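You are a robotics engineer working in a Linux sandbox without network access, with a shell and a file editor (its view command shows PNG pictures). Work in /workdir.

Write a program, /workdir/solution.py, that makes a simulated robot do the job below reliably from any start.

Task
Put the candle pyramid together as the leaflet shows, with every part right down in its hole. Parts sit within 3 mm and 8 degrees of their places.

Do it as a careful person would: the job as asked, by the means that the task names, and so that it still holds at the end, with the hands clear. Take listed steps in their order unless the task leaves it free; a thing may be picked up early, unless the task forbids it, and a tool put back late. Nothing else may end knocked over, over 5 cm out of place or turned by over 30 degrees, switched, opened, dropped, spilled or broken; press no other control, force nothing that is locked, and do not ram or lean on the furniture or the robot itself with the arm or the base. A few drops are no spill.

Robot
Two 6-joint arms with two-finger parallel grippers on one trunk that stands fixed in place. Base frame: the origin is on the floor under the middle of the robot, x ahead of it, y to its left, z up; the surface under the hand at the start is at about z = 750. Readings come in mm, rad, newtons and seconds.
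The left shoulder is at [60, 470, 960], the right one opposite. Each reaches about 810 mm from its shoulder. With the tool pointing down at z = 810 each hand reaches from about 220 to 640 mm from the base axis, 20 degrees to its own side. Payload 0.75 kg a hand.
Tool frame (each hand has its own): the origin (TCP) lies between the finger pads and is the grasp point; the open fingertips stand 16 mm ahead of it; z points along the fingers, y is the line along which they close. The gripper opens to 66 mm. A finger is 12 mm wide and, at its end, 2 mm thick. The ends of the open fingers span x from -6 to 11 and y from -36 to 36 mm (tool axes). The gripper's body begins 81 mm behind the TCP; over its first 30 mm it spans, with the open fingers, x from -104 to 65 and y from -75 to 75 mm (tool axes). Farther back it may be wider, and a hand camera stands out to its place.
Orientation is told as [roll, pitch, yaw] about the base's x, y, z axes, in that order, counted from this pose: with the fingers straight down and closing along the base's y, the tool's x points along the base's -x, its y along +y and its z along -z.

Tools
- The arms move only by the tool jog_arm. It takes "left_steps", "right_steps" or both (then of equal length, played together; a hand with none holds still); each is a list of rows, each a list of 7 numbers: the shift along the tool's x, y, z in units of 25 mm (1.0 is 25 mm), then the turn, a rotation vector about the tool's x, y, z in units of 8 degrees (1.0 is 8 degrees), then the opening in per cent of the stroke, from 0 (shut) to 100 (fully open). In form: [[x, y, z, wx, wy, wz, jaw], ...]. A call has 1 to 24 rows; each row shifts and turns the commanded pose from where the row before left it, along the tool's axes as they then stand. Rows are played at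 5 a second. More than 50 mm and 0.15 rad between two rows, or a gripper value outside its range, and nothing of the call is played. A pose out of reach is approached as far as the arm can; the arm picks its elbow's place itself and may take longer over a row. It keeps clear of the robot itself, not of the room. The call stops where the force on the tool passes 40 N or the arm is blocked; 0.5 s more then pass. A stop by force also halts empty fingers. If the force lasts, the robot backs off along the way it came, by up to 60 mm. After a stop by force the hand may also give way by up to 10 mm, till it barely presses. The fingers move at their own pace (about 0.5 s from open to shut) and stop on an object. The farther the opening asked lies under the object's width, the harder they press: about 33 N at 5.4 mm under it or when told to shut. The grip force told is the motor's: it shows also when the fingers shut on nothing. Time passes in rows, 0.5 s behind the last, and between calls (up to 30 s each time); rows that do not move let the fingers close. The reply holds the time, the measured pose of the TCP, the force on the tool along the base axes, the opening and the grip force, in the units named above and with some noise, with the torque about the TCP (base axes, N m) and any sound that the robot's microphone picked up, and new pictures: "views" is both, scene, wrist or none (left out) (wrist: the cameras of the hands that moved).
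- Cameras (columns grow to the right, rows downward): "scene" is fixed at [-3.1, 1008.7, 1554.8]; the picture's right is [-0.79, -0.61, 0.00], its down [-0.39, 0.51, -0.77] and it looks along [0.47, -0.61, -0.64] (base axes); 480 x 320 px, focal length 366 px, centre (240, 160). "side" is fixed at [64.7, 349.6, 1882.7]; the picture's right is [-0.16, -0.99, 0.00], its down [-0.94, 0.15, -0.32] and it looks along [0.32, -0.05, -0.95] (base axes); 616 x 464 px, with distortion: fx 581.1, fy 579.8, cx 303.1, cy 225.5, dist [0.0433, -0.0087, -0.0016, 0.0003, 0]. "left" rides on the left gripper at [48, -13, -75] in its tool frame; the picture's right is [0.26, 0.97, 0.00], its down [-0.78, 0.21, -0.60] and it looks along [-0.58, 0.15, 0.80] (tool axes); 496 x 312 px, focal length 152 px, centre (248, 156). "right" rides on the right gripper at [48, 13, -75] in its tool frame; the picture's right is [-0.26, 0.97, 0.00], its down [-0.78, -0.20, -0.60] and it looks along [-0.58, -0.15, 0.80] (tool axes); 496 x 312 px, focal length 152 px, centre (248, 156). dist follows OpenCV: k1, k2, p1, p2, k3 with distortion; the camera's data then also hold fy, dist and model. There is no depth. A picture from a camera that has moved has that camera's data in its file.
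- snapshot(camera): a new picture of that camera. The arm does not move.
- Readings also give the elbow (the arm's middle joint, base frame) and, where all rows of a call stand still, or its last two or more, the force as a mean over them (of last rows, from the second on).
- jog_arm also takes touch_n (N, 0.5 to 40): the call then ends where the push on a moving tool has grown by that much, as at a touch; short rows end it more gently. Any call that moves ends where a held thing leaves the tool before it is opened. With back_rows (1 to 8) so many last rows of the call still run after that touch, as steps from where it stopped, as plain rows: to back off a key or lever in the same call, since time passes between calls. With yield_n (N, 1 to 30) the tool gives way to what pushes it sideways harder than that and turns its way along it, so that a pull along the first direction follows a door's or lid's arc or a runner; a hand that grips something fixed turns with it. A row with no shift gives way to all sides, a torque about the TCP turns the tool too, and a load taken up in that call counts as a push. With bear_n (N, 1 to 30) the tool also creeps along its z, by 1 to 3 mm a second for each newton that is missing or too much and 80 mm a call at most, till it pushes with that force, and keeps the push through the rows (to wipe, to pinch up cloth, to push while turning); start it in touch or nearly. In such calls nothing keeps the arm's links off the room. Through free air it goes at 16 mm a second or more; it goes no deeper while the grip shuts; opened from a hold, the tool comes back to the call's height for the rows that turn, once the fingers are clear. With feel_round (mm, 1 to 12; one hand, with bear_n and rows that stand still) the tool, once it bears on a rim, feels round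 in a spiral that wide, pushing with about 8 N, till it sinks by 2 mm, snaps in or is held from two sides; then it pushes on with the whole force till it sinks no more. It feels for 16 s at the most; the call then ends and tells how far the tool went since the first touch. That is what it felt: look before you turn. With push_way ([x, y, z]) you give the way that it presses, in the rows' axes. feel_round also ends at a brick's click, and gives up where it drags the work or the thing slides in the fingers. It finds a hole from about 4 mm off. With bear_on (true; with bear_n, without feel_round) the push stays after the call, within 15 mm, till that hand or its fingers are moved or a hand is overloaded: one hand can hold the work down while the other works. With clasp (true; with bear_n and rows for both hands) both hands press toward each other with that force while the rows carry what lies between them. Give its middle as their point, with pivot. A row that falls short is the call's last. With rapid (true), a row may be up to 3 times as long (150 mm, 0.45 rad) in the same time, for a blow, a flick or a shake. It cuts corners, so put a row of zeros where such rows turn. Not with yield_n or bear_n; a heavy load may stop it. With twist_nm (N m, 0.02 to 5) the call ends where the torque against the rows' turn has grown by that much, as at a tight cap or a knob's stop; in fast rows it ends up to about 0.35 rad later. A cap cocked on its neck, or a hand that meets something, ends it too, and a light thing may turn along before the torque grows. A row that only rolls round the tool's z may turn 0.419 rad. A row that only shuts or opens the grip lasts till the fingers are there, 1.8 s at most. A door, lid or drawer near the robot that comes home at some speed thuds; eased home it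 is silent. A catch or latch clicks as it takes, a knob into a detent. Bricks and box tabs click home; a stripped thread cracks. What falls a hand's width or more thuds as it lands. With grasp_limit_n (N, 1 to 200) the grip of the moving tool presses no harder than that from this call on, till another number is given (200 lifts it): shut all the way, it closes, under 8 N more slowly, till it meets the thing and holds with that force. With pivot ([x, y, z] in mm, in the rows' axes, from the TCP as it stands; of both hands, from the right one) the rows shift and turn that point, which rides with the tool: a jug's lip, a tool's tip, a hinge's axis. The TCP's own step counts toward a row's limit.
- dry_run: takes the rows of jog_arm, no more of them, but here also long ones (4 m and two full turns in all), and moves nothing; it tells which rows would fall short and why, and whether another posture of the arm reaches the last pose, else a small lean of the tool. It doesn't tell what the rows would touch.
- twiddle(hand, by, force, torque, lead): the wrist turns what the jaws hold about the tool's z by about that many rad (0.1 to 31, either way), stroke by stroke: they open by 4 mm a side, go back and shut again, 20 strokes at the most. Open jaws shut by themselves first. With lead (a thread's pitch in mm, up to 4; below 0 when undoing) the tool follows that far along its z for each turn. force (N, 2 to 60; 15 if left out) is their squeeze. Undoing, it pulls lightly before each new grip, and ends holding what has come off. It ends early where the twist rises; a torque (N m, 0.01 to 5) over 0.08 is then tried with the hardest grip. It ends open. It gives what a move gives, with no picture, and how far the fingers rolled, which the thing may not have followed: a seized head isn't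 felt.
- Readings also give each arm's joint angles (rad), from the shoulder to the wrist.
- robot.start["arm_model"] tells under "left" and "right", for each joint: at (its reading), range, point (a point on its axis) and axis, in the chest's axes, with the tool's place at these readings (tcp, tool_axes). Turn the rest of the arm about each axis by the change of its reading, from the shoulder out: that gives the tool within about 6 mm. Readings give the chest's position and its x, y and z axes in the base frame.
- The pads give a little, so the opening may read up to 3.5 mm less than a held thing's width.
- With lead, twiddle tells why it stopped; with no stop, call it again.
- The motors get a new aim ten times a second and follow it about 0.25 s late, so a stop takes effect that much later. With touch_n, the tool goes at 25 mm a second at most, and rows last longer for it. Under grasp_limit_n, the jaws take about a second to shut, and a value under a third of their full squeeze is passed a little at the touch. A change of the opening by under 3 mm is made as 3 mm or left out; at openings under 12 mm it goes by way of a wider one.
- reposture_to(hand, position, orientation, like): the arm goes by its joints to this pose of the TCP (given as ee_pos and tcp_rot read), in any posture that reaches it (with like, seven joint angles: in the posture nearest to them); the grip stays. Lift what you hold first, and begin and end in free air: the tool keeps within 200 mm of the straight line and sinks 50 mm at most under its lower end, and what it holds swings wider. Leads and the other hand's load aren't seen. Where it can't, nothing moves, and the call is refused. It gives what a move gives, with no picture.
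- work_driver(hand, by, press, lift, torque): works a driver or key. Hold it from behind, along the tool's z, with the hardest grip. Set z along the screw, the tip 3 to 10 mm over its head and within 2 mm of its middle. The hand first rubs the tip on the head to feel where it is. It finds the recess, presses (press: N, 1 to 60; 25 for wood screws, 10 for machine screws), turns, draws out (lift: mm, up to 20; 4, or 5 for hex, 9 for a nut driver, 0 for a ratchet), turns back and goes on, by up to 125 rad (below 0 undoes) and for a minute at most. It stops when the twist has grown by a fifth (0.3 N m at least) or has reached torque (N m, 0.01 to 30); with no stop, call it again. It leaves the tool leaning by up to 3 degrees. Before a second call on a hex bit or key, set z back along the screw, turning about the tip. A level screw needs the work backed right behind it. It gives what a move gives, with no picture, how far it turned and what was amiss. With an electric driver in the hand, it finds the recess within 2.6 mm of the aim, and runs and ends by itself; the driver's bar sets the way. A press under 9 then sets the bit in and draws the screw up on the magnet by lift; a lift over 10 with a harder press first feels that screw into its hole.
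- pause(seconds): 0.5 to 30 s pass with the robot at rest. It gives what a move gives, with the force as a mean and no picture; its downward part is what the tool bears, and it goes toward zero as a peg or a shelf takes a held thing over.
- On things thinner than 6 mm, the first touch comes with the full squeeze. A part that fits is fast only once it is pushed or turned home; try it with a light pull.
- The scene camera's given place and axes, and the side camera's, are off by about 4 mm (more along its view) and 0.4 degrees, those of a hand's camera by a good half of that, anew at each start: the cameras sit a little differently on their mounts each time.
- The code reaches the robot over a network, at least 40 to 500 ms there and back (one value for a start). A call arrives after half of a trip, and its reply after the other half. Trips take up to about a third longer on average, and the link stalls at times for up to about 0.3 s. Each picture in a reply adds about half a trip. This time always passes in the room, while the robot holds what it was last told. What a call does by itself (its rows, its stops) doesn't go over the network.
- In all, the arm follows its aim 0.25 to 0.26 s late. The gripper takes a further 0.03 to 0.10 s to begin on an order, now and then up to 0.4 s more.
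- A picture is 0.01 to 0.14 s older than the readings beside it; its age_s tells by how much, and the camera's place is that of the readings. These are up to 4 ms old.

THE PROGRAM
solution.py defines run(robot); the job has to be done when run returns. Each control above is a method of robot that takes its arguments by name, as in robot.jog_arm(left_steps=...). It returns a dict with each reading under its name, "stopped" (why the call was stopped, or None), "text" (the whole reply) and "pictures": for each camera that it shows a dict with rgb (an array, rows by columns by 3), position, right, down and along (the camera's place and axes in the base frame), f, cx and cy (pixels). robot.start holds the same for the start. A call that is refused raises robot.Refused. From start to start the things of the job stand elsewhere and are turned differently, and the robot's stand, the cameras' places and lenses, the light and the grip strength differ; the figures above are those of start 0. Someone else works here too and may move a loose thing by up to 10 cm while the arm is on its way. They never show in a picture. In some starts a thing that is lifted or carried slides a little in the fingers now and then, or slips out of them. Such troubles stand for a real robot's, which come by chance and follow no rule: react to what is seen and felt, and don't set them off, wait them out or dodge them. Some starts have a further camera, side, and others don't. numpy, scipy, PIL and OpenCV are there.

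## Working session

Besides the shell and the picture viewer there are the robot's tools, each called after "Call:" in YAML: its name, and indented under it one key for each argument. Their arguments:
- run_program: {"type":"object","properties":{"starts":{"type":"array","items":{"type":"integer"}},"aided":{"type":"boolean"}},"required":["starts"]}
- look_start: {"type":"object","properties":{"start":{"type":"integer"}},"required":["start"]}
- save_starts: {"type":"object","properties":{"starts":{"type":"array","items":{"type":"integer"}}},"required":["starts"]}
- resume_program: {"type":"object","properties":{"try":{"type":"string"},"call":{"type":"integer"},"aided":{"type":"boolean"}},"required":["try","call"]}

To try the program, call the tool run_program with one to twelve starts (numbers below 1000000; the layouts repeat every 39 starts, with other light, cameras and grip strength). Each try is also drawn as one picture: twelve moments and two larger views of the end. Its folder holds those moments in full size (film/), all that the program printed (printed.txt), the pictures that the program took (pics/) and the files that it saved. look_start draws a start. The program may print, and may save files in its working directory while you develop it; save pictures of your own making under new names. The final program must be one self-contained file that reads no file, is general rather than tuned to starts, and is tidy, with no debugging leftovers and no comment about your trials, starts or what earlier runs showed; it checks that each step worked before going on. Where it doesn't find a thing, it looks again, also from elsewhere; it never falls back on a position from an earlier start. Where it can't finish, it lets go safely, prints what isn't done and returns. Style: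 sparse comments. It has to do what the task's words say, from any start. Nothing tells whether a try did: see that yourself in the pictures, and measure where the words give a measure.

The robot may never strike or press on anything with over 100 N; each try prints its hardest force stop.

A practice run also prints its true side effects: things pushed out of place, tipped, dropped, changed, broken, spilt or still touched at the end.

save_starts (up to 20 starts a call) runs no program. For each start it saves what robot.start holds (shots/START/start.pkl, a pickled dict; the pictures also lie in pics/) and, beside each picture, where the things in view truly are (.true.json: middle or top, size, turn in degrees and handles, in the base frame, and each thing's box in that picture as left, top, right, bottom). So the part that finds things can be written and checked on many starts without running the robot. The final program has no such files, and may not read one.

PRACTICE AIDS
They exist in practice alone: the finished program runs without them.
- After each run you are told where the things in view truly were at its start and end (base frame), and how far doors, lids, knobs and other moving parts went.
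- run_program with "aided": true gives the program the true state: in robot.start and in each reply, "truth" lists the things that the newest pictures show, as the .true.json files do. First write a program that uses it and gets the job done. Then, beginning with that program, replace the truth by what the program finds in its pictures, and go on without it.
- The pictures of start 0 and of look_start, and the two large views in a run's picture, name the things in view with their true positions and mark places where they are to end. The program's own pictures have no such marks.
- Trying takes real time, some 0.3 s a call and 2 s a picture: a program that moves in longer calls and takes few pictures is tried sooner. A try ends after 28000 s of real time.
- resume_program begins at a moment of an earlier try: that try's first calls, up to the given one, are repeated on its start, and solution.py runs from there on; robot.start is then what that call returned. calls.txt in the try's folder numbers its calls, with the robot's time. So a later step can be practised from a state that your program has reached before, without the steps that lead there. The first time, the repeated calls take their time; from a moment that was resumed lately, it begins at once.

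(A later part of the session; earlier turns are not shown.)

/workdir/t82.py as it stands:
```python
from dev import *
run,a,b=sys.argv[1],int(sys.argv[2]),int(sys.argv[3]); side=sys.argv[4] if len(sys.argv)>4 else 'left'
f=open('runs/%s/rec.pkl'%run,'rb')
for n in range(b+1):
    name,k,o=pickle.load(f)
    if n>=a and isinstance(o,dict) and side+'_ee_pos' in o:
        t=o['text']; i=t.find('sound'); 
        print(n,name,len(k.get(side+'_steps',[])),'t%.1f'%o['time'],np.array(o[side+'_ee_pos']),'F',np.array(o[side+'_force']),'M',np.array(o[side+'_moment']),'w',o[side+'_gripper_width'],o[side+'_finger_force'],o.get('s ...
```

```bash
cd /workdir && cat t83.py; python t83.py 038_start193 225 360 post | cut -c1-260 | tail -60; ls runs/038_start193; sed -n '330,356p' runs/038_start193/calls.txt | cut -c1-160
```

```text
from dev import *
run,a,b,names=sys.argv[1],int(sys.argv[2]),int(sys.argv[3]),sys.argv[4].split(',')
f=open('runs/%s/rec.pkl'%run,'rb'); last=None
for n in range(b+1):
    name,k,o=pickle.load(f)
    if n>=a and isinstance(o,dict):
        s=' | '.join('%s %s y%s t%s'%(t['name'][:8],np.round(t['centre'],1).tolist(),t.get('yaw'),t.get('tilt')) for t in o.get('truth') or [] if any(x in t['name'] for x in names))
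        if s and s!=last: print(n,name[:4],s)
        last=s or last
225 snap turned p [572.0, 288.0, 839.0] y-98.0 t1 | turned p [572.0, 192.0, 838.0] y-108.0 t0 | turned p [520.0, 410.0, 838.0] y-90.0 t0 | turned p [600.0, 410.0, 838.0] y-90.0 t0
226 jog_ turned p [572.0, 294.0, 839.0] y-24.0 t3 | turned p [576.0, 196.0, 839.0] y-112.0 t2 | turned p [520.0, 410.0, 838.0] y-90.0 t0 | turned p [600.0, 410.0, 838.0] y-90.0 t0
227 jog_ turned p [575.0, 291.0, 838.0] y-27.0 t0 | turned p [-509.0, -277.0, 8.0] y166.0 t90 | turned p [520.0, 410.0, 838.0] y-90.0 t0 | turned p [600.0, 410.0, 838.0] y-90.0 t0
228 snap turned p [575.0, 291.0, 838.0] y-27.0 t0 | turned p [-553.0, -266.0, 8.0] y166.0 t90 | turned p [520.0, 410.0, 838.0] y-90.0 t0 | turned p [600.0, 410.0, 838.0] y-90.0 t0
229 repo turned p [575.0, 291.0, 838.0] y-27.0 t0 | turned p [-915.0, -175.0, 8.0] y166.0 t90 | turned p [520.0, 410.0, 838.0] y-90.0 t0 | turned p [600.0, 410.0, 838.0] y-90.0 t0
230 jog_ turned p [575.0, 291.0, 838.0] y-27.0 t0 | turned p [-995.0, -154.0, 8.0] y-14.0 t90 | turned p [520.0, 410.0, 838.0] y-90.0 t0 | turned p [600.0, 410.0, 838.0] y-90.0 t0
246 jog_ turned p [575.0, 291.0, 838.0] y-27.0 t0 | turned p [-995.0, -154.0, 8.0] y-14.0 t90 | turned p [520.0, 411.0, 839.0] y-90.0 t1 | turned p [600.0, 410.0, 838.0] y-90.0 t0
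247 jog_ turned p [575.0, 291.0, 838.0] y-27.0 t0 | turned p [-995.0, -154.0, 8.0] y-14.0 t90 | turned p [521.0, 410.0, 860.0] y-90.0 t1 | turned p [600.0, 410.0, 838.0] y-90.0 t0
250 jog_ turned p [575.0, 291.0, 838.0] y-27.0 t0 | turned p [-995.0, -154.0, 8.0] y-14.0 t90 | turned p [482.0, 192.0, 898.0] y-110.0 t0 | turned p [600.0, 410.0, 838.0] y-90.0 t0
252 repo turned p [575.0, 291.0, 838.0] y-27.0 t0 | turned p [-995.0, -154.0, 8.0] y-14.0 t90 | turned p [483.0, 191.0, 899.0] y-110.0 t1 | turned p [600.0, 410.0, 838.0] y-90.0 t0
253 jog_ turned p [575.0, 291.0, 838.0] y-27.0 t0 | turned p [-995.0, -154.0, 8.0] y-14.0 t90 | turned p [478.0, 194.0, 869.0] y-110.0 t0 | turned p [600.0, 410.0, 838.0] y-90.0 t0
255 jog_ turned p [575.0, 291.0, 838.0] y-27.0 t0 | turned p [-995.0, -154.0, 8.0] y-14.0 t90 | turned p [481.0, 194.0, 857.0] y-110.0 t1 | turned p [600.0, 410.0, 838.0] y-90.0 t0
256 jog_ turned p [575.0, 291.0, 838.0] y-27.0 t0 | turned p [-995.0, -154.0, 8.0] y-14.0 t90 | turned p [481.0, 193.0, 858.0] y-110.0 t1 | turned p [600.0, 410.0, 838.0] y-90.0 t0
258 jog_ turned p [575.0, 291.0, 838.0] y-27.0 t0 | turned p [-995.0, -154.0, 8.0] y-14.0 t90 | turned p [479.0, 194.0, 858.0] y-110.0 t1 | turned p [600.0, 410.0, 838.0] y-90.0 t0
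259 jog_ turned p [575.0, 291.0, 838.0] y-27.0 t0 | turned p [-995.0, -154.0, 8.0] y-14.0 t90 | turned p [482.0, 192.0, 859.0] y-110.0 t1 | turned p [600.0, 410.0, 838.0] y-90.0 t0
260 jog_ turned p [575.0, 291.0, 838.0] y-27.0 t0 | turned p [-995.0, -154.0, 8.0] y-14.0 t90 | turned p [480.0, 193.0, 858.0] y-110.0 t1 | turned p [600.0, 410.0, 838.0] y-90.0 t0
261 jog_ turned p [575.0, 291.0, 838.0] y-27.0 t0 | turned p [-995.0, -154.0, 8.0] y-14.0 t90 | turned p [481.0, 194.0, 858.0] y-110.0 t1 | turned p [600.0, 410.0, 838.0] y-90.0 t0
262 jog_ turned p [575.0, 291.0, 838.0] y-27.0 t0 | turned p [-995.0, -154.0, 8.0] y-14.0 t90 | turned p [481.0, 194.0, 859.0] y-110.0 t1 | turned p [600.0, 410.0, 838.0] y-90.0 t0
263 jog_ turned p [575.0, 291.0, 838.0] y-27.0 t0 | turned p [-995.0, -154.0, 8.0] y-14.0 t90 | turned p [481.0, 193.0, 859.0] y-110.0 t1 | turned p [600.0, 410.0, 838.0] y-90.0 t0
264 jog_ turned p [575.0, 291.0, 838.0] y-27.0 t0 | turned p [-995.0, -154.0, 8.0] y-14.0 t90 | turned p [480.0, 191.0, 859.0] y-110.0 t1 | turned p [600.0, 410.0, 838.0] y-90.0 t0
265 jog_ turned p [575.0, 291.0, 838.0] y-27.0 t0 | turned p [-995.0, -154.0, 8.0] y-14.0 t90 | turned p [481.0, 194.0, 859.0] y-110.0 t1 | turned p [600.0, 410.0, 838.0] y-90.0 t0
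267 jog_ turned p [575.0, 291.0, 838.0] y-27.0 t0 | turned p [-995.0, -154.0, 8.0] y-14.0 t90 | turned p [482.0, 192.0, 859.0] y-110.0 t1 | turned p [600.0, 410.0, 838.0] y-90.0 t0
268 jog_ turned p [575.0, 291.0, 838.0] y-27.0 t0 | turned p [-995.0, -154.0, 8.0] y-14.0 t90 | turned p [481.0, 194.0, 859.0] y-110.0 t1 | turned p [600.0, 410.0, 838.0] y-90.0 t0
270 jog_ turned p [575.0, 291.0, 838.0] y-27.0 t0 | turned p [-995.0, -154.0, 8.0] y-14.0 t90 | turned p [481.0, 193.0, 859.0] y-110.0 t1 | turned p [600.0, 410.0, 838.0] y-90.0 t0
271 jog_ turned p [575.0, 291.0, 838.0] y-27.0 t0 | turned p [-995.0, -154.0, 8.0] y-14.0 t90 | turned p [481.0, 192.0, 859.0] y-110.0 t1 | turned p [600.0, 410.0, 838.0] y-90.0 t0
272 jog_ turned p [575.0, 291.0, 838.0] y-27.0 t0 | turned p [-995.0, -154.0, 8.0] y-14.0 t90 | turned p [481.0, 193.0, 859.0] y-110.0 t1 | turned p [600.0, 410.0, 838.0] y-90.0 t0
276 jog_ turned p [575.0, 291.0, 838.0] y-27.0 t0 | turned p [-995.0, -154.0, 8.0] y-14.0 t90 | turned p [479.0, 194.0, 850.0] y-109.0 t1 | turned p [600.0, 410.0, 838.0] y-90.0 t0
278 jog_ turned p [575.0, 291.0, 838.0] y-27.0 t0 | turned p [-995.0, -154.0, 8.0] y-14.0 t90 | turned p [479.0, 194.0, 845.0] y-109.0 t1 | turned p [600.0, 410.0, 838.0] y-90.0 t0
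279 jog_ turned p [575.0, 291.0, 838.0] y-27.0 t0 | turned p [-995.0, -154.0, 8.0] y-14.0 t90 | turned p [479.0, 194.0, 839.0] y-109.0 t1 | turned p [600.0, 410.0, 838.0] y-90.0 t0
281 jog_ turned p [575.0, 291.0, 838.0] y-27.0 t0 | turned p [-995.0, -154.0, 8.0] y-14.0 t90 | turned p [480.0, 194.0, 839.0] y-109.0 t0 | turned p [600.0, 410.0, 838.0] y-90.0 t0
297 jog_ turned p [575.0, 291.0, 838.0] y-27.0 t0 | turned p [-995.0, -154.0, 8.0] y-14.0 t90 | turned p [480.0, 194.0, 838.0] y-109.0 t0 | turned p [600.0, 410.0, 839.0] y-90.0 t0
298 jog_ turned p [575.0, 291.0, 838.0] y-27.0 t0 | turned p [-995.0, -154.0, 8.0] y-14.0 t90 | turned p [480.0, 194.0, 838.0] y-109.0 t0 | turned p [600.0, 410.0, 861.0] y-90.0 t1
300 repo turned p [575.0, 291.0, 838.0] y-27.0 t0 | turned p [-995.0, -154.0, 8.0] y-14.0 t90 | turned p [480.0, 194.0, 838.0] y-109.0 t0 | turned p [601.0, 410.0, 861.0] y-90.0 t1
301 jog_ turned p [575.0, 291.0, 838.0] y-27.0 t0 | turned p [-995.0, -154.0, 8.0] y-14.0 t90 | turned p [480.0, 194.0, 838.0] y-109.0 t0 | turned p [478.0, 289.0, 938.0] y-99.0 t1
304 jog_ turned p [575.0, 291.0, 838.0] y-27.0 t0 | turned p [-995.0, -154.0, 8.0] y-14.0 t90 | turned p [480.0, 194.0, 838.0] y-109.0 t0 | turned p [477.0, 290.0, 871.0] y-99.0 t1
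306 jog_ turned p [575.0, 291.0, 838.0] y-27.0 t0 | turned p [-995.0, -154.0, 8.0] y-14.0 t90 | turned p [480.0, 194.0, 838.0] y-109.0 t0 | turned p [480.0, 289.0, 859.0] y-99.0 t1
308 jog_ turned p [575.0, 291.0, 838.0] y-27.0 t0 | turned p [-995.0, -154.0, 8.0] y-14.0 t90 | turned p [480.0, 194.0, 838.0] y-109.0 t0 | turned p [480.0, 290.0, 859.0] y-99.0 t1
310 jog_ turned p [575.0, 291.0, 838.0] y-27.0 t0 | turned p [-995.0, -154.0, 8.0] y-14.0 t90 | turned p [480.0, 194.0, 838.0] y-109.0 t0 | turned p [480.0, 288.0, 859.0] y-99.0 t1
311 jog_ turned p [575.0, 291.0, 838.0] y-27.0 t0 | turned p [-995.0, -154.0, 8.0] y-14.0 t90 | turned p [480.0, 194.0, 838.0] y-109.0 t0 | turned p [480.0, 290.0, 859.0] y-99.0 t1
312 jog_ turned p [575.0, 291.0, 838.0] y-27.0 t0 | turned p [-995.0, -154.0, 8.0] y-14.0 t90 | turned p [480.0, 194.0, 838.0] y-109.0 t0 | turned p [480.0, 288.0, 859.0] y-99.0 t1
313 jog_ turned p [575.0, 291.0, 838.0] y-27.0 t0 | turned p [-995.0, -154.0, 8.0] y-14.0 t90 | turned p [480.0, 194.0, 838.0] y-109.0 t0 | turned p [478.0, 289.0, 859.0] y-99.0 t1
314 jog_ turned p [575.0, 291.0, 838.0] y-27.0 t0 | turned p [-995.0, -154.0, 8.0] y-14.0 t90 | turned p [480.0, 194.0, 838.0] y-109.0 t0 | turned p [480.0, 290.0, 859.0] y-99.0 t1
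316 jog_ turned p [575.0, 291.0, 838.0] y-27.0 t0 | turned p [-995.0, -154.0, 8.0] y-14.0 t90 | turned p [480.0, 194.0, 838.0] y-109.0 t0 | turned p [480.0, 289.0, 859.0] y-99.0 t1
318 jog_ turned p [575.0, 291.0, 838.0] y-27.0 t0 | turned p [-995.0, -154.0, 8.0] y-14.0 t90 | turned p [480.0, 194.0, 838.0] y-109.0 t0 | turned p [480.0, 290.0, 859.0] y-99.0 t1
319 jog_ turned p [575.0, 291.0, 838.0] y-27.0 t0 | turned p [-995.0, -154.0, 8.0] y-14.0 t90 | turned p [480.0, 194.0, 838.0] y-109.0 t0 | turned p [480.0, 290.0, 860.0] y-99.0 t1
322 jog_ turned p [575.0, 291.0, 838.0] y-27.0 t0 | turned p [-995.0, -154.0, 8.0] y-14.0 t90 | turned p [480.0, 194.0, 838.0] y-109.0 t0 | turned p [480.0, 288.0, 860.0] y-99.0 t1
323 jog_ turned p [575.0, 291.0, 838.0] y-27.0 t0 | turned p [-995.0, -154.0, 8.0] y-14.0 t90 | turned p [480.0, 194.0, 838.0] y-109.0 t0 | turned p [480.0, 289.0, 860.0] y-99.0 t1
325 jog_ turned p [575.0, 291.0, 838.0] y-27.0 t0 | turned p [-995.0, -154.0, 8.0] y-14.0 t90 | turned p [480.0, 194.0, 838.0] y-109.0 t0 | turned p [479.0, 290.0, 851.0] y-99.0 t0
327 jog_ turned p [575.0, 291.0, 838.0] y-27.0 t0 | turned p [-995.0, -154.0, 8.0] y-14.0 t90 | turned p [480.0, 194.0, 838.0] y-109.0 t0 | turned p [478.0, 290.0, 846.0] y-99.0 t1
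328 jog_ turned p [575.0, 291.0, 838.0] y-27.0 t0 | turned p [-995.0, -154.0, 8.0] y-14.0 t90 | turned p [480.0, 194.0, 838.0] y-109.0 t0 | turned p [478.0, 290.0, 841.0] y-99.0 t1
330 jog_ turned p [575.0, 291.0, 838.0] y-27.0 t0 | turned p [-995.0, -154.0, 8.0] y-14.0 t90 | turned p [480.0, 194.0, 838.0] y-109.0 t0 | turned p [479.0, 290.0, 838.0] y-99.0 t0
353 snap turned p [575.0, 291.0, 838.0] y-27.0 t0 | turned p [480.0, 194.0, 838.0] y-109.0 t0 | turned p [479.0, 290.0, 838.0] y-99.0 t0
calls.txt
film
film.png
pics
printed.txt
rec.pkl
solution.py
states.pkl
trace.txt
330 456.6 s jog_arm
331 459.1 s jog_arm
332 459.3 s snapshot
333 460.6 s reposture_to
334 466.2 s jog_arm
335 467.1 s reposture_to
336 472.7 s jog_arm
337 474.8 s jog_arm
338 475.0 s snapshot
339 476.3 s reposture_to
340 481.9 s jog_arm
341 484.0 s jog_arm
342 484.9 s reposture_to
343 489.2 s jog_arm
344 489.4 s snapshot
345 490.6 s reposture_to
346 496.2 s jog_arm
347 499.1 s jog_arm
348 499.3 s snapshot
349 502.4 s reposture_to
350 506.4 s jog_arm
351 506.6 s snapshot
352 507.0 s snapshot
353 507.5 s snapshot
354 510.0 s snapshot
355 510.4 s snapshot
356 511.7 s reposture_to
```

```bash
cd /workdir && awk '$1>=188 && $1<=228' runs/038_start193/trace.txt | cut -c1-200; python t82.py 038_start193 216 229 | cut -c1-250; python t83.py 038_start193 205 228 post,base | cut -c1-200 | tail -22
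```

```text
189  P [0,-0.4,0] t 0.3 s 0.86 off [0.2,0]
192  seated post [0,-0.1,0] t 0.4 s 0.9
192 == take post l [-165,170,5] tilt 0 g [0,118] 20 tool 20 c 0 t 274 wall 448 38 base [-1.1,0.3]
209  taken w 14.9 [0.4,-0.2,-0.3,-0.5,0.4,0.2] s 0.91
209 -- leave final [48,48,5] tool 20 c 0
215  o [-0.5,2.6,29.5] t 0.5 s 0.86
220  o [-0.3,0.4,19.7] t 0.4 s 0.87
222  P [-0.3,0.3,9.9] t 0.3 s 0.91
224  sunk [0.3,0.1,-0.3]
224  square
225  P [0.6,0.2,-0.3] t 0.3 s 0.9
228  seated post [0.6,0.6,0] t 0.4 s 0.92
228 == take post l [-5,170,5] tilt 0 g [0,118] 20 tool 20 c 0 t 325 wall 526 42 base [0.4,1.4]
216 jog_arm 5 t310.8 [571.8 291.3 913.8] F [ 0.5 -0.1  0.3] M [-0.02 -0.05  0.05] w 14.9 33.2 None []
217 jog_arm 3 t312.3 [572.8 292.1 916.8] F [ 0.1  0.2 -0.6] M [ 0.06 -0.01 -0.03] w 14.9 33.4 None []
218 jog_arm 3 t313.6 [571.9 291.7 916.8] F [ 1.  -0.7 -0.3] M [0.01 0.04 0.03] w 14.9 33.0 None []
219 jog_arm 3 t314.9 [572.1 292.2 916.8] F [ 0.  -0.9  0.5] M [-0.02  0.02  0.05] w 14.9 33.0 None []
221 jog_arm 5 t317.0 [571.5 292.2 906.9] F [ 0.8 -0.5 -0.8] M [-0.07 -0.01  0.04] w 14.9 32.6 None []
223 jog_arm 4 t318.9 [572.  292.6 899.1] F [ 2.3 -0.1 -0.1] M [0.03 0.03 0.  ] w 14.9 33.1 None []
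224 jog_arm 3 t320.2 [571.6 292.6 897. ] F [ 0.1 -0.4 -0.3] M [-0.05  0.03  0.  ] w 14.9 33.0 None []
226 jog_arm 3 t322.1 [571.3 292.7 896.8] F [ 0.4  0.3 -0.7] M [ 0.01 -0.07 -0.04] w 37.9 0.0 None []
227 jog_arm 9 t324.7 [558.1 297.3 933.3] F [ 0.7  0.7 -0.2] M [ 0.   -0.04  0.01] w 37.9 0.2 None ['heard: thud, thud']
229 reposture_to 0 t327.1 [558.3 297.2 933.6] F [-0.6 -0.2  0.7] M [-0.03  0.02 -0.03] w 37.9 0.0 None []
205 jog_ turned p [360.0, 410.0, 838.0] y-90.0 t0 | turned p [572.0, 192.0, 839.0] y-108.0 t0 | turned p [520.0, 410.0, 838.0] y-90.0 t0 | turned p [600.0, 410.0, 838.0] y-90.0 t0
207 jog_ turned p [360.0, 411.0, 839.0] y-90.0 t1 | turned p [572.0, 192.0, 838.0] y-108.0 t0 | turned p [520.0, 410.0, 838.0] y-90.0 t0 | turned p [600.0, 410.0, 838.0] y-90.0 t0
208 jog_ turned p [362.0, 410.0, 861.0] y-90.0 t1 | turned p [572.0, 192.0, 838.0] y-108.0 t0 | turned p [520.0, 410.0, 838.0] y-90.0 t0 | turned p [600.0, 410.0, 838.0] y-90.0 t0
209 snap turned p [362.0, 409.0, 861.0] y-90.0 t1 | turned p [572.0, 192.0, 838.0] y-108.0 t0 | turned p [520.0, 410.0, 838.0] y-90.0 t0 | turned p [600.0, 410.0, 838.0] y-90.0 t0
210 repo turned p [362.0, 410.0, 861.0] y-90.0 t1 | turned p [572.0, 192.0, 838.0] y-108.0 t0 | turned p [520.0, 410.0, 838.0] y-90.0 t0 | turned p [600.0, 410.0, 838.0] y-90.0 t0
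211 jog_ turned p [572.0, 288.0, 894.0] y-98.0 t1 | turned p [572.0, 192.0, 838.0] y-108.0 t0 | turned p [520.0, 410.0, 838.0] y-90.0 t0 | turned p [600.0, 410.0, 838.0] y-90.0 t0
212 snap turned p [573.0, 288.0, 894.0] y-98.0 t1 | turned p [572.0, 192.0, 838.0] y-108.0 t0 | turned p [520.0, 410.0, 838.0] y-90.0 t0 | turned p [600.0, 410.0, 838.0] y-90.0 t0
213 repo turned p [572.0, 289.0, 894.0] y-98.0 t1 | turned p [572.0, 192.0, 838.0] y-108.0 t0 | turned p [520.0, 410.0, 838.0] y-90.0 t0 | turned p [600.0, 410.0, 838.0] y-90.0 t0
214 jog_ turned p [572.0, 291.0, 868.0] y-98.0 t0 | turned p [572.0, 192.0, 838.0] y-108.0 t0 | turned p [520.0, 410.0, 838.0] y-90.0 t0 | turned p [600.0, 410.0, 838.0] y-90.0 t0
215 snap turned p [572.0, 290.0, 868.0] y-98.0 t0 | turned p [572.0, 192.0, 838.0] y-108.0 t0 | turned p [520.0, 410.0, 838.0] y-90.0 t0 | turned p [600.0, 410.0, 838.0] y-90.0 t0
216 jog_ turned p [572.0, 287.0, 856.0] y-98.0 t1 | turned p [572.0, 192.0, 838.0] y-108.0 t0 | turned p [520.0, 410.0, 838.0] y-90.0 t0 | turned p [600.0, 410.0, 838.0] y-90.0 t0
217 jog_ turned p [574.0, 288.0, 859.0] y-98.0 t1 | turned p [572.0, 192.0, 838.0] y-108.0 t0 | turned p [520.0, 410.0, 838.0] y-90.0 t0 | turned p [600.0, 410.0, 838.0] y-90.0 t0
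218 jog_ turned p [573.0, 287.0, 858.0] y-98.0 t1 | turned p [572.0, 192.0, 838.0] y-108.0 t0 | turned p [520.0, 410.0, 838.0] y-90.0 t0 | turned p [600.0, 410.0, 838.0] y-90.0 t0
219 jog_ turned p [573.0, 288.0, 858.0] y-98.0 t1 | turned p [572.0, 192.0, 838.0] y-108.0 t0 | turned p [520.0, 410.0, 838.0] y-90.0 t0 | turned p [600.0, 410.0, 838.0] y-90.0 t0
221 jog_ turned p [572.0, 288.0, 849.0] y-98.0 t1 | turned p [572.0, 192.0, 838.0] y-108.0 t0 | turned p [520.0, 410.0, 838.0] y-90.0 t0 | turned p [600.0, 410.0, 838.0] y-90.0 t0
223 jog_ turned p [572.0, 288.0, 841.0] y-97.0 t1 | turned p [572.0, 192.0, 838.0] y-108.0 t0 | turned p [520.0, 410.0, 838.0] y-90.0 t0 | turned p [600.0, 410.0, 838.0] y-90.0 t0
224 jog_ turned p [572.0, 288.0, 839.0] y-98.0 t1 | turned p [572.0, 192.0, 838.0] y-108.0 t0 | turned p [520.0, 410.0, 838.0] y-90.0 t0 | turned p [600.0, 410.0, 838.0] y-90.0 t0
226 jog_ turned p [572.0, 294.0, 839.0] y-24.0 t3 | turned p [576.0, 196.0, 839.0] y-112.0 t2 | turned p [520.0, 410.0, 838.0] y-90.0 t0 | turned p [600.0, 410.0, 838.0] y-90.0 t0
227 jog_ turned p [575.0, 291.0, 838.0] y-27.0 t0 | turned p [-509.0, -277.0, 8.0] y166.0 t90 | turned p [520.0, 410.0, 838.0] y-90.0 t0 | turned p [600.0, 410.0, 838.0] y-90.0 t0
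228 snap turned p [575.0, 291.0, 838.0] y-27.0 t0 | turned p [-553.0, -266.0, 8.0] y166.0 t90 | turned p [520.0, 410.0, 838.0] y-90.0 t0 | turned p [600.0, 410.0, 838.0] y-90.0 t0
```

```bash
cd /workdir && cat src/d_arm.py src/f_paths.py
```

```text
# ---------------------------------------------------------------- the arms

def finger_shape(side):
    def inner(z):
        return 0.75 + 0.087 * (15 - z)

    mirror, s = np.diag([1.0, side, 1, 1]), Shape(1.5)
    blade = [(x, inner(18) + t, 18) for x in (-2.2, 7.8) for t in (0, 1.4)]
    blade += [(x, y, z) for x, z in ((-26.2, -53.9), (19.5, -39.4)) for y in (inner(z), 26.8)]
    knuckle = [(17.4 + 10 * math.cos(a), -48.8 + 10 * math.sin(a)) for a in np.radians([-70, -25, 15, 50, 85])]
    s.hull(BLACK, apply(mirror, blade))
    s.hull(BLACK, apply(mirror, [(x, y, z) for x, z in knuckle + [(0, -50)] for y in (inner(z), 27)]), edges=False)
    s.box(BLACK, (-17, 19), (inner(-57), 27), (-90, -52), mirror, edges=False).done()
    s.edges = s.edges[(s.edges[:, 2] > -30) | ((s.edges[:, 2] > -48) & (s.edges[:, 0] < 0))]
    return s


FINGERS = {side: finger_shape(side) for side in (1, -1)}
PALM = Shape().box(OTHER, (-50, 50), (-75, 75), (-150, -81), edges=False).box(
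    OTHER, (-104, 66), (-32, 32), (-150, -81), edges=False).box(
    OTHER, (32, 68), (-32, 32), (-90, -58), edges=False).lathe(OTHER, [(42, -235), (42, -150)]).done()
LINK = Shape().lathe(OTHER, [(50, -30), (50, 310)]).done()
# How far each joint rests from its aim after it has turned down, and up; and how far that may differ.
LAG = np.radians([[0.3, 1.6, 0.9, 0.12, 0.14, 0.24], [-0.28, 0.27, 0.12, -0.12, -0.11, -0.2]])
LAG_RANGE = np.radians([0.15, 0.6, 0.35, 0.08, 0.12, 0.12])
WEIGHTS = np.array([[8.0], [8], [8.5]]) / 1000 * (np.arange(6) <= [[1], [2], [5]])
WRIST_SAG = np.radians([0, 0, 0, 0.78, 0.6, 0])
# Spread of the errors learnt from pictures: zero, give and gain of each joint, stand, tool, rest at this posture.
ERRORS = np.r_[np.array([1, 1, 1.2, 2.5, 2, 2.5, 0.01, 0.1, 0.2, 0.5, 0.7, 0.01, 0.4, 0.5, 0.3, 0.3, 0.5, 0.2]) * DEG,
               5, 4, 4, np.full(3, 0.4 * DEG), 1, 1, 2.5, np.full(3, 0.3 * DEG), 1, 1, 1, np.full(3, 0.22 * DEG)]


class Arm:
    def __init__(self, robot, side):
        self.robot, self.side = robot, side
        model = robot.start['arm_model'][side]
        points, axes, at, ranges = (np.delete(model[k], 2, 0) for k in ('point', 'axis', 'at', 'range'))
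        self.signs = np.where([1, 0, 0, 1, 0, 1], np.sign(axes[0, 2]), 1.0)
        self.shoulder = points[1] + robot.start['chest position']
        upper = points[2] - points[1]
        self.upper, self.fore, self.palm = norm(upper), norm(points[4] - points[2]), norm(model['tcp'] - points[4])
        self.crook = math.atan2((rot(-Z * at[0] * self.signs[0]) @ upper)[0], upper[2]) - at[1]
        self.low, self.high = ranges[:, 0] + 0.08, ranges[:, 1] - 0.08
        self.low[4] = 0.2
        self.lag = LAG.copy()
        self.errors, self.doubt = np.zeros(len(ERRORS)), np.diag(ERRORS ** 2)
        self.q, self.opening, self.node, self.body = None, 100.0, None, None
        self.read(robot.start)
        self.aim, self.in_step = self.q.copy(), False
        self.mount = inv(self.fk(self.q)) @ camera_pose(robot.start['pictures'][side])

    def frames(self, q):
        waist = rot(Z * q[0])
        fore = waist @ rot(Y * (q[1] + q[2]))
        rolled = fore @ rot(Z * q[3])
        R = rolled @ rot(Y * q[4]) @ rot(Z * q[5])
        elbow = self.shoulder + waist @ (math.sin(q[1] + self.crook), 0, math.cos(q[1] + self.crook)) * self.upper
        wrist = elbow + fore[:, 2] * self.fore
        return (pose(wrist + R[:, 2] * self.palm, R), np.array([self.shoulder] * 2 + [elbow] + [wrist] * 3),
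                np.array([Z, waist[:, 1], waist[:, 1], fore[:, 2], rolled[:, 1], R[:, 2]]))

    def fk(self, q):
        return self.frames(q)[0]

    def jacobian(self, q, point=(0, 0, 0)):
        T, points, axes = self.frames(q)
        return np.vstack([cross(axes, apply(T, point) - points).T, axes.T])

    def ik(self, T):
        w = T[:3, 3] - T[:3, 2] * self.palm - self.shoulder
        d, a, b = norm(w), self.upper, self.fore
        if not 100 < d < a + b - 0.5:
            return None
        down, q0 = math.atan2(math.hypot(w[0], w[1]), w[2]), math.atan2(w[1], w[0])
        q1 = down - math.acos((a * a + d * d - b * b) / (2 * a * d)) - self.crook
        pitch = down + math.acos((b * b + d * d - a * a) / (2 * b * d))
        R = (rot(Z * q0) @ rot(Y * pitch)).T @ T[:3, :3]
        return np.array([q0, q1, pitch - q1, math.atan2(R[1, 2], R[0, 2]), math.acos(np.clip(R[2, 2], -1, 1)),
                         math.atan2(R[2, 1], -R[2, 0])])

    def allows(self, q):
        return q is not None and (q > self.low).all() and (q < self.high).all()

    def weight(self, q):
        """Rough torque of the arm's own weight at each joint, in N m."""
        T, points, axes = self.frames(q)
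        middles = np.vstack([(points[1:3] + 2 * points[2:4]) / 3, points[3] + 75 * T[:3, 2]])
        return (WEIGHTS * dot(middles[:, None] - points, cross(axes, Z))).sum(0)

    def lags(self, q):
        weight = self.weight(q)
        load = np.r_[1, np.clip(weight[1:3] / (6.5, 4.2), (0.3, 0.6), 2), 1, 1, 1]
        return self.lag * load + WRIST_SAG * weight

    def _joint_terms(self, q):
        return np.array([np.ones(6), self.weight(q), q - (0, 0.3, 1.3, 0, 1, 0)])

    def hand(self, q=None):
        """Where the tool truly is at these joint readings."""
        q, e = self.q if q is None else q, self.errors
        T = self.fk(q + (e[:18].reshape(3, 6) * self._joint_terms(q)).sum(0)) @ pose(e[24:27], rot(e[27:30]))
        return nudge(shifted(spin(1, e[21:24], self.shoulder) @ T, e[18:21]), e[30:])

    def error_rates(self):
        T, J = self.fk(self.q), self.jacobian(self.q)
        stand = np.eye(6)
        stand[:3, 3:] = cross(np.eye(3), T[:3, 3] - self.shoulder).T
        return np.hstack([*(J * t for t in self._joint_terms(self.q)), stand, np.kron(np.eye(2), T[:3, :3]), np.eye(6)])

    def belief(self):
        H = self.error_rates()
        return self.hand(), H @ self.doubt @ H.T + spread(0.12, 0.03)

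    def learn(self, T, cov):
        """Takes in the tool's pose and its covariance after a fit that began from belief()."""
        mean, before = self.belief()
        gain = self.doubt @ self.error_rates().T @ np.linalg.inv(before)
        self.errors = self.errors + gain @ gap(T, mean)
        self.doubt = self.doubt - gain @ (before - cov) @ gain.T
        self.errors[30:] += gap(T, self.hand())

    def lose_bearings(self):
        self.doubt[18:24, 18:24] += spread(3, (0.05, 0.05, 0.6))

    def solve(self, T):
        """Joint readings at which the tool truly stands at T, or None."""
        aim = T
        for _ in range(4):
            q = self.ik(aim)
            if q is None:
                return None
            miss = gap(T, self.hand(q))
            if norm(miss[:3]) < 0.03:
                break
            aim = nudge(aim, miss)
        return q if self.allows(q) else None

    def read(self, reply):
        q = np.delete(reply[self.side + '_joint angles'], 2) * self.signs
        roll, pitch, yaw = reply[self.side + '_tcp_rot']
        T = pose(reply[self.side + '_ee_pos'], rot(Z * yaw) @ rot(Y * pitch) @ rot(X * roll) @ np.diag([-1.0, 1, -1]))
        weights = np.array([8, 8, 8, 1500, 1500, 1500.0])
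        J = self.jacobian(q) * weights[:, None]
        q = q + np.linalg.solve(J.T @ J + 2500 ** 2 * np.eye(6), J.T @ (weights * gap(T, self.fk(q))))
        if self.q is not None:
            keep = np.where(np.arange(len(ERRORS)) < 30, 1, math.exp(-norm(q - self.q) / 0.8))
            self.errors = self.errors * keep
            self.doubt = self.doubt * np.outer(keep, keep) + np.diag((1 - keep ** 2) * ERRORS ** 2)
        self.q, self.width, self.reply = q, reply[self.side + '_gripper_width'], reply

    def links(self, q=None):
        _, points, _ = self.frames(self.q if q is None else q)
        return [pose(a, swing(Z, b - a)) for a, b in (points[1:3], points[2:4])]


def camera_pose(picture):
    U, _, V = np.linalg.svd(np.c_[picture['right'], picture['down'], picture['along']])
    return pose(picture['position'], U @ V)


def finger_nodes(hand, width):
    return [Node(pose((0, side * width / 2, 0)), hand, shape) for side, shape in FINGERS.items()]


# ---------------------------------------------------------------- keeping clear

def finger_cloud():
    fine, coarse = FINGERS[1].surface(3.5)[0], FINGERS[1].surface(8.0)[0]
    return np.vstack([fine[fine[:, 2] > -5], coarse[coarse[:, 2] <= -5]])


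BACK_OFF, HOVER, SHOULDER = 40.0, 16.0, np.eye(6)[1]
PARKS = {'left': (300, 620, 1060), 'right': (300, -520, 1060)}
LEANS = [Z, -Z, *np.c_[polygon(1, 8), np.zeros(8)]]
FINGER_CLOUD, PALM_CLOUD = finger_cloud(), PALM.surface(14.0)[0]


def finger_points(width):
    one = FINGER_CLOUD + (0, width / 2, 0)
    return np.vstack([one, one * (1, -1, 1)])


class Sweep:
    """How far a hand, with what it holds, keeps from everything else."""

    def __init__(self, cell, arm, width, held=None, ignore=(), extra=(), alone=False):
        self.arm = arm
        self.points = np.vstack([finger_points(width), PALM_CLOUD])
        self.margins = np.interp(self.points[:, 2], (-90, -50, 0, 18), (7, 3.5, 1.5, 0.5))
        if held is not None:
            self.points = np.vstack([self.points, held])
            self.margins = np.r_[self.margins, np.zeros(len(held))]
        self.floor = cell.kit.T[2, 3] - 12
        bodies = [(b.shape, b.world()) for b in (*cell.fixtures, cell.room, cell.stand)] + list(extra)
        bodies += [(p.kind.shape, p.world()) for p in cell.parts if p not in ignore and p.arm is not arm
                   and not (alone and p.arm)]
        if not alone:
            other = cell.other(arm)
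            bodies += hand_bodies(other, other.q, other.width)
        self.bodies = [(shape, inv(T), apply(T, shape.middle)) for shape, T in bodies]

    def room(self, q, T=None, enough=10.0):
        P = apply(self.arm.hand(q) if T is None else T, self.points)
        elbow, wrist = self.arm.frames(q)[1][2:4]
        P, margins = np.vstack([P, np.linspace(elbow, wrist, 8)]), np.r_[self.margins, np.full(8, 50)]
        least = min(enough, (P[:, 2] - self.floor - margins).min())
        for shape, back, middle in self.bodies:
            if least < -4:
                break
            near = dot(P - middle, P - middle) < (shape.radius + margins + least) ** 2
            if near.any():
                reach = margins[near].max() + least + 1
                least = min(least, (shape.distance(apply(back, P[near]), reach) - margins[near]).min())
        return least

    def passes(self, a, b, need, slack):
        """Whether the straight way in joint space keeps `need` mm clear; less is asked near the tight postures."""
        lever, s = np.array([700, 700, 600, 330, 330, 110.0]), 0.0
        length = norm((b - a) * lever) + 1e-6
        while s < 1:
            q = a + (b - a) * s
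            wanted = min([need] + [room - 1 + 0.08 * norm((q - at) * lever) for at, room in slack])
            room = self.room(q, enough=45.0)
            if room < wanted:
                return False
            s += max(room - wanted / 2, 8) / length
        return True


def hand_bodies(arm, q, width):
    T = arm.hand(q)
    return [(PALM, T), *((s, T @ pose((0, side * width / 2, 0))) for side, s in FINGERS.items()),
            *((LINK, link) for link in arm.links(q))]


def sweep_now(cell, arm):
    part = cell.held(arm)
    width = arm.width if part else max(arm.width, arm.opening * 0.66)
    held = apply(part.node.T, part.kind.points) if part else None
    sweep = Sweep(cell, arm, width, held, extra=cell.hazards)
    return sweep if sweep.room(arm.q) > 0 else Sweep(cell, arm, width, held)


def way_out(sweep, q):
    """Postures that lead out of a tight place, each with more room than the one before."""
    arm, way = sweep.arm, [q]
    while len(way) < 14:
        T = arm.hand(way[-1])
        steps = [arm.solve(shifted(T, 10 * unit(d))) for d in (*LEANS, *(d + Z for d in LEANS[2:]), -T[:3, 2])]
        rooms = [-99 if q is None or np.abs(q - way[-1]).max() > 0.3 else sweep.room(q, enough=45.0) for q in steps]
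        if max(rooms) < sweep.room(way[-1], enough=45.0) + 0.5:
            break
        way.append(steps[np.argmax(rooms)])
    return way


def route(sweep, start, goal, nested=False):
    """Joint postures from start to goal that keep clear, by way of lifted ones where need be."""
    arm = sweep.arm
    slack = [(q, sweep.room(q, enough=30.0)) for q in (start, goal)]

    def lifted(q, height, way=0, jitter=0.0):
        T, up = arm.hand(q), None
        if way < 3:
            up = arm.solve(shifted(T, (Z + unit((arm.shoulder - T[:3, 3]) * (1, 1, 0)) * 0.3 * way) * height))
        if up is None or np.abs(up - q).max() > 1.2:
            up = q - SHOULDER * height / 450
        return np.clip(up + RNG.normal(size=6) * (1, 1, 1, 1, 1, 0) * jitter, arm.low, arm.high)

    def ways():
        yield []
        for way, height in itertools.product((0, 3, 1), (40, 80, 130, 190)):
            yield [lifted(start, height, way), lifted(goal, height, way)]
        for n in range(45):
            heights, kinds = RNG.uniform((20, 70, 70, 20), (60, 260, 260, 60)), RNG.integers(0, 5, 2).repeat(2)
            ends = start, start, goal, goal
            yield [lifted(q, h, way, (h > 60) * n / 150) for q, h, way in zip(ends, heights, kinds)]

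    for need in 22, 12, 6, 2:
        for way in ways():
            way = [start, *way, goal]
            if all(sweep.passes(a, b, need, slack) for a, b in zip(way, way[1:])):
                return way
        if need == 12 and not nested:
            out, back = way_out(sweep, start), way_out(sweep, goal)[::-1]
            with contextlib.suppress(Trouble):
                return out[:-1] + route(sweep, out[-1], back[0], True) + back[1:]
    raise Trouble('no clear way for the %s arm' % arm.side)


def travel(cell, arm, goal, short=False, sweep=None):
    """Goes to a posture; with `short`, only as far as there is ample room."""
    for _ in range(3):
        cell.resync(arm)
        sweep = sweep or sweep_now(cell, arm)
        way, path = route(sweep, arm.q, goal), []
        for a, b in zip(way, way[1:]):
            count = 2 + int(max(norm(arm.fk(a)[:3, 3] - arm.fk(b)[:3, 3]) / 26, np.abs(b - a).max() / 0.085))
            path += [a + (b - a) * (0.5 * s + 1.5 * s * s - s ** 3) for s in np.arange(1, count + 1) / count]
        most = max(sweep.room(q, enough=31.0) for q in path[::3]) if short else 0
        while short and path and sweep.room(path[-1], enough=30.0) < min(30, most - 1):
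            path.pop()
        if not path or cell.follow(arm, path) and np.abs(arm.q - path[-1]).max() < 2.5 * DEG:
            return
    raise Trouble('the %s arm is held up' % arm.side)


def solved(arm, T, point=None):
    """The posture for a pose; at the arm's limit the tool may lean a little about a given point."""
    q = arm.solve(T)
    for by in () if point is None else np.radians([1, 2, 4, 7, 11]):
        if q is None:
            leaning = (arm.solve(spin(by, axis, apply(T, point)) @ T) for axis in LEANS)
            q = min((q for q in leaning if q is not None), key=lambda q: awkwardness(arm, q), default=None)
    if q is None:
        raise Trouble('out of the reach of the %s arm' % arm.side)
    return q


def first_reached(arm, goals):
    return next((T for T in goals if arm.solve(T) is not None), goals[-1])


def withdraw(cell, arm):
    """Draws a hand up or back out of a tight place."""
    cell.resync(arm)
    for _ in range(8):
        sweep, T = sweep_now(cell, arm), arm.hand()
        if sweep.room(arm.q) > 8:
            return
        goals = [shifted(T, 15 * way) for way in (Z, unit(Z - T[:3, 2]), -T[:3, 2])]
        rooms = [-99 if arm.solve(U) is None else sweep.room(arm.solve(U), U) for U in goals]
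        slide(cell, arm, goals[0 if cell.held(arm) and rooms[0] > -99 else int(np.argmax(rooms))], 5.0)


def park(cell, arm):
    q = solved(arm, pose(PARKS[arm.side], tool(0)))
    if np.abs(q - arm.q).max() > 0.1:
        travel(cell, arm, q)


def reach(cell, arm, goal, review):
    """Goes to the pose that goal() gives; on the way, with room still to spare, review() gets a fresh view."""
    travel(cell, arm, solved(arm, goal()), short=True)
    review(cell.look(arm))
    travel(cell, arm, solved(arm, goal()))


def slide(cell, arm, goal, step=8.0, tolerance=None, point=PAD, loose=np.zeros(3)):
    """Moves a point on the tool in a straight line, and then, if asked, trims till it is within the tolerance."""
    start = arm.hand() @ pose(point)
    d = gap(goal @ pose(point), start)
    length = max(norm(d[:3]), norm(d[3:]) * 200)
    count = 1 + int(length / step)
    path = [solved(arm, nudge(start, d * k / count) @ pose(-point), point) for k in range(1, count + 1)]
    if np.abs(np.diff([arm.q, *path], axis=0)).max() > 0.7:
        raise Trouble('no straight way for the %s arm' % arm.side)
    if (length > 3 or not tolerance or not arm.in_step) and not cell.follow(arm, path):
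        raise Trouble('the %s arm is held up' % arm.side)
    if tolerance:
        cell.settle(arm, path[-1], tolerance, point, loose)


def back_off(cell, arm, way):
    goals = [shifted(arm.hand(), way * BACK_OFF * share) for share in (1, 0.75, 0.5, 0.3)]
    slide(cell, arm, first_reached(arm, goals), 6.0)


def vantage(cell, arm, target, distance, cost, suits=None):
    """A clear posture from which the hand's camera has the target in the open upper half of its picture."""
    sweep, found = Sweep(cell, arm, arm.width, extra=cell.hazards), []
    heading = math.atan2(*(target - arm.shoulder)[1::-1])
    for turn, slope, far, (u, v) in itertools.product(
            np.radians([0, -15, 15, -30, 30, -50, 50, -75, 75]), np.radians([5, 15, 25, 35, 45, 55, 65, 80]),
            distance * np.array([1, 1.3, 1.7, 2.3]), ((0, -0.3), (0, -0.6))):
        sight = rot(Z * (heading + turn)) @ (math.cos(slope), 0, -math.sin(slope))
        ray = arm.mount[:3, :3] @ unit((u, v, 1))
        R = tool(heading + turn, math.pi / 2 - slope - math.atan2(-ray[0], ray[2]))
        R = swing(R @ ray, sight) @ R
        T = pose(target - far * sight - R @ arm.mount[:3, 3], R)
        if arm.ik(T) is not None:
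            found.append((cost(sight, far) + 0.2 * abs(turn) - 0.2 * v, len(found), T))
    for _, _, T in sorted(found):
        q = arm.solve(T)
        if q is not None and sweep.room(q, T, 25.0) >= 25 and (suits is None or suits(T @ arm.mount)):
            return q
    return None
```

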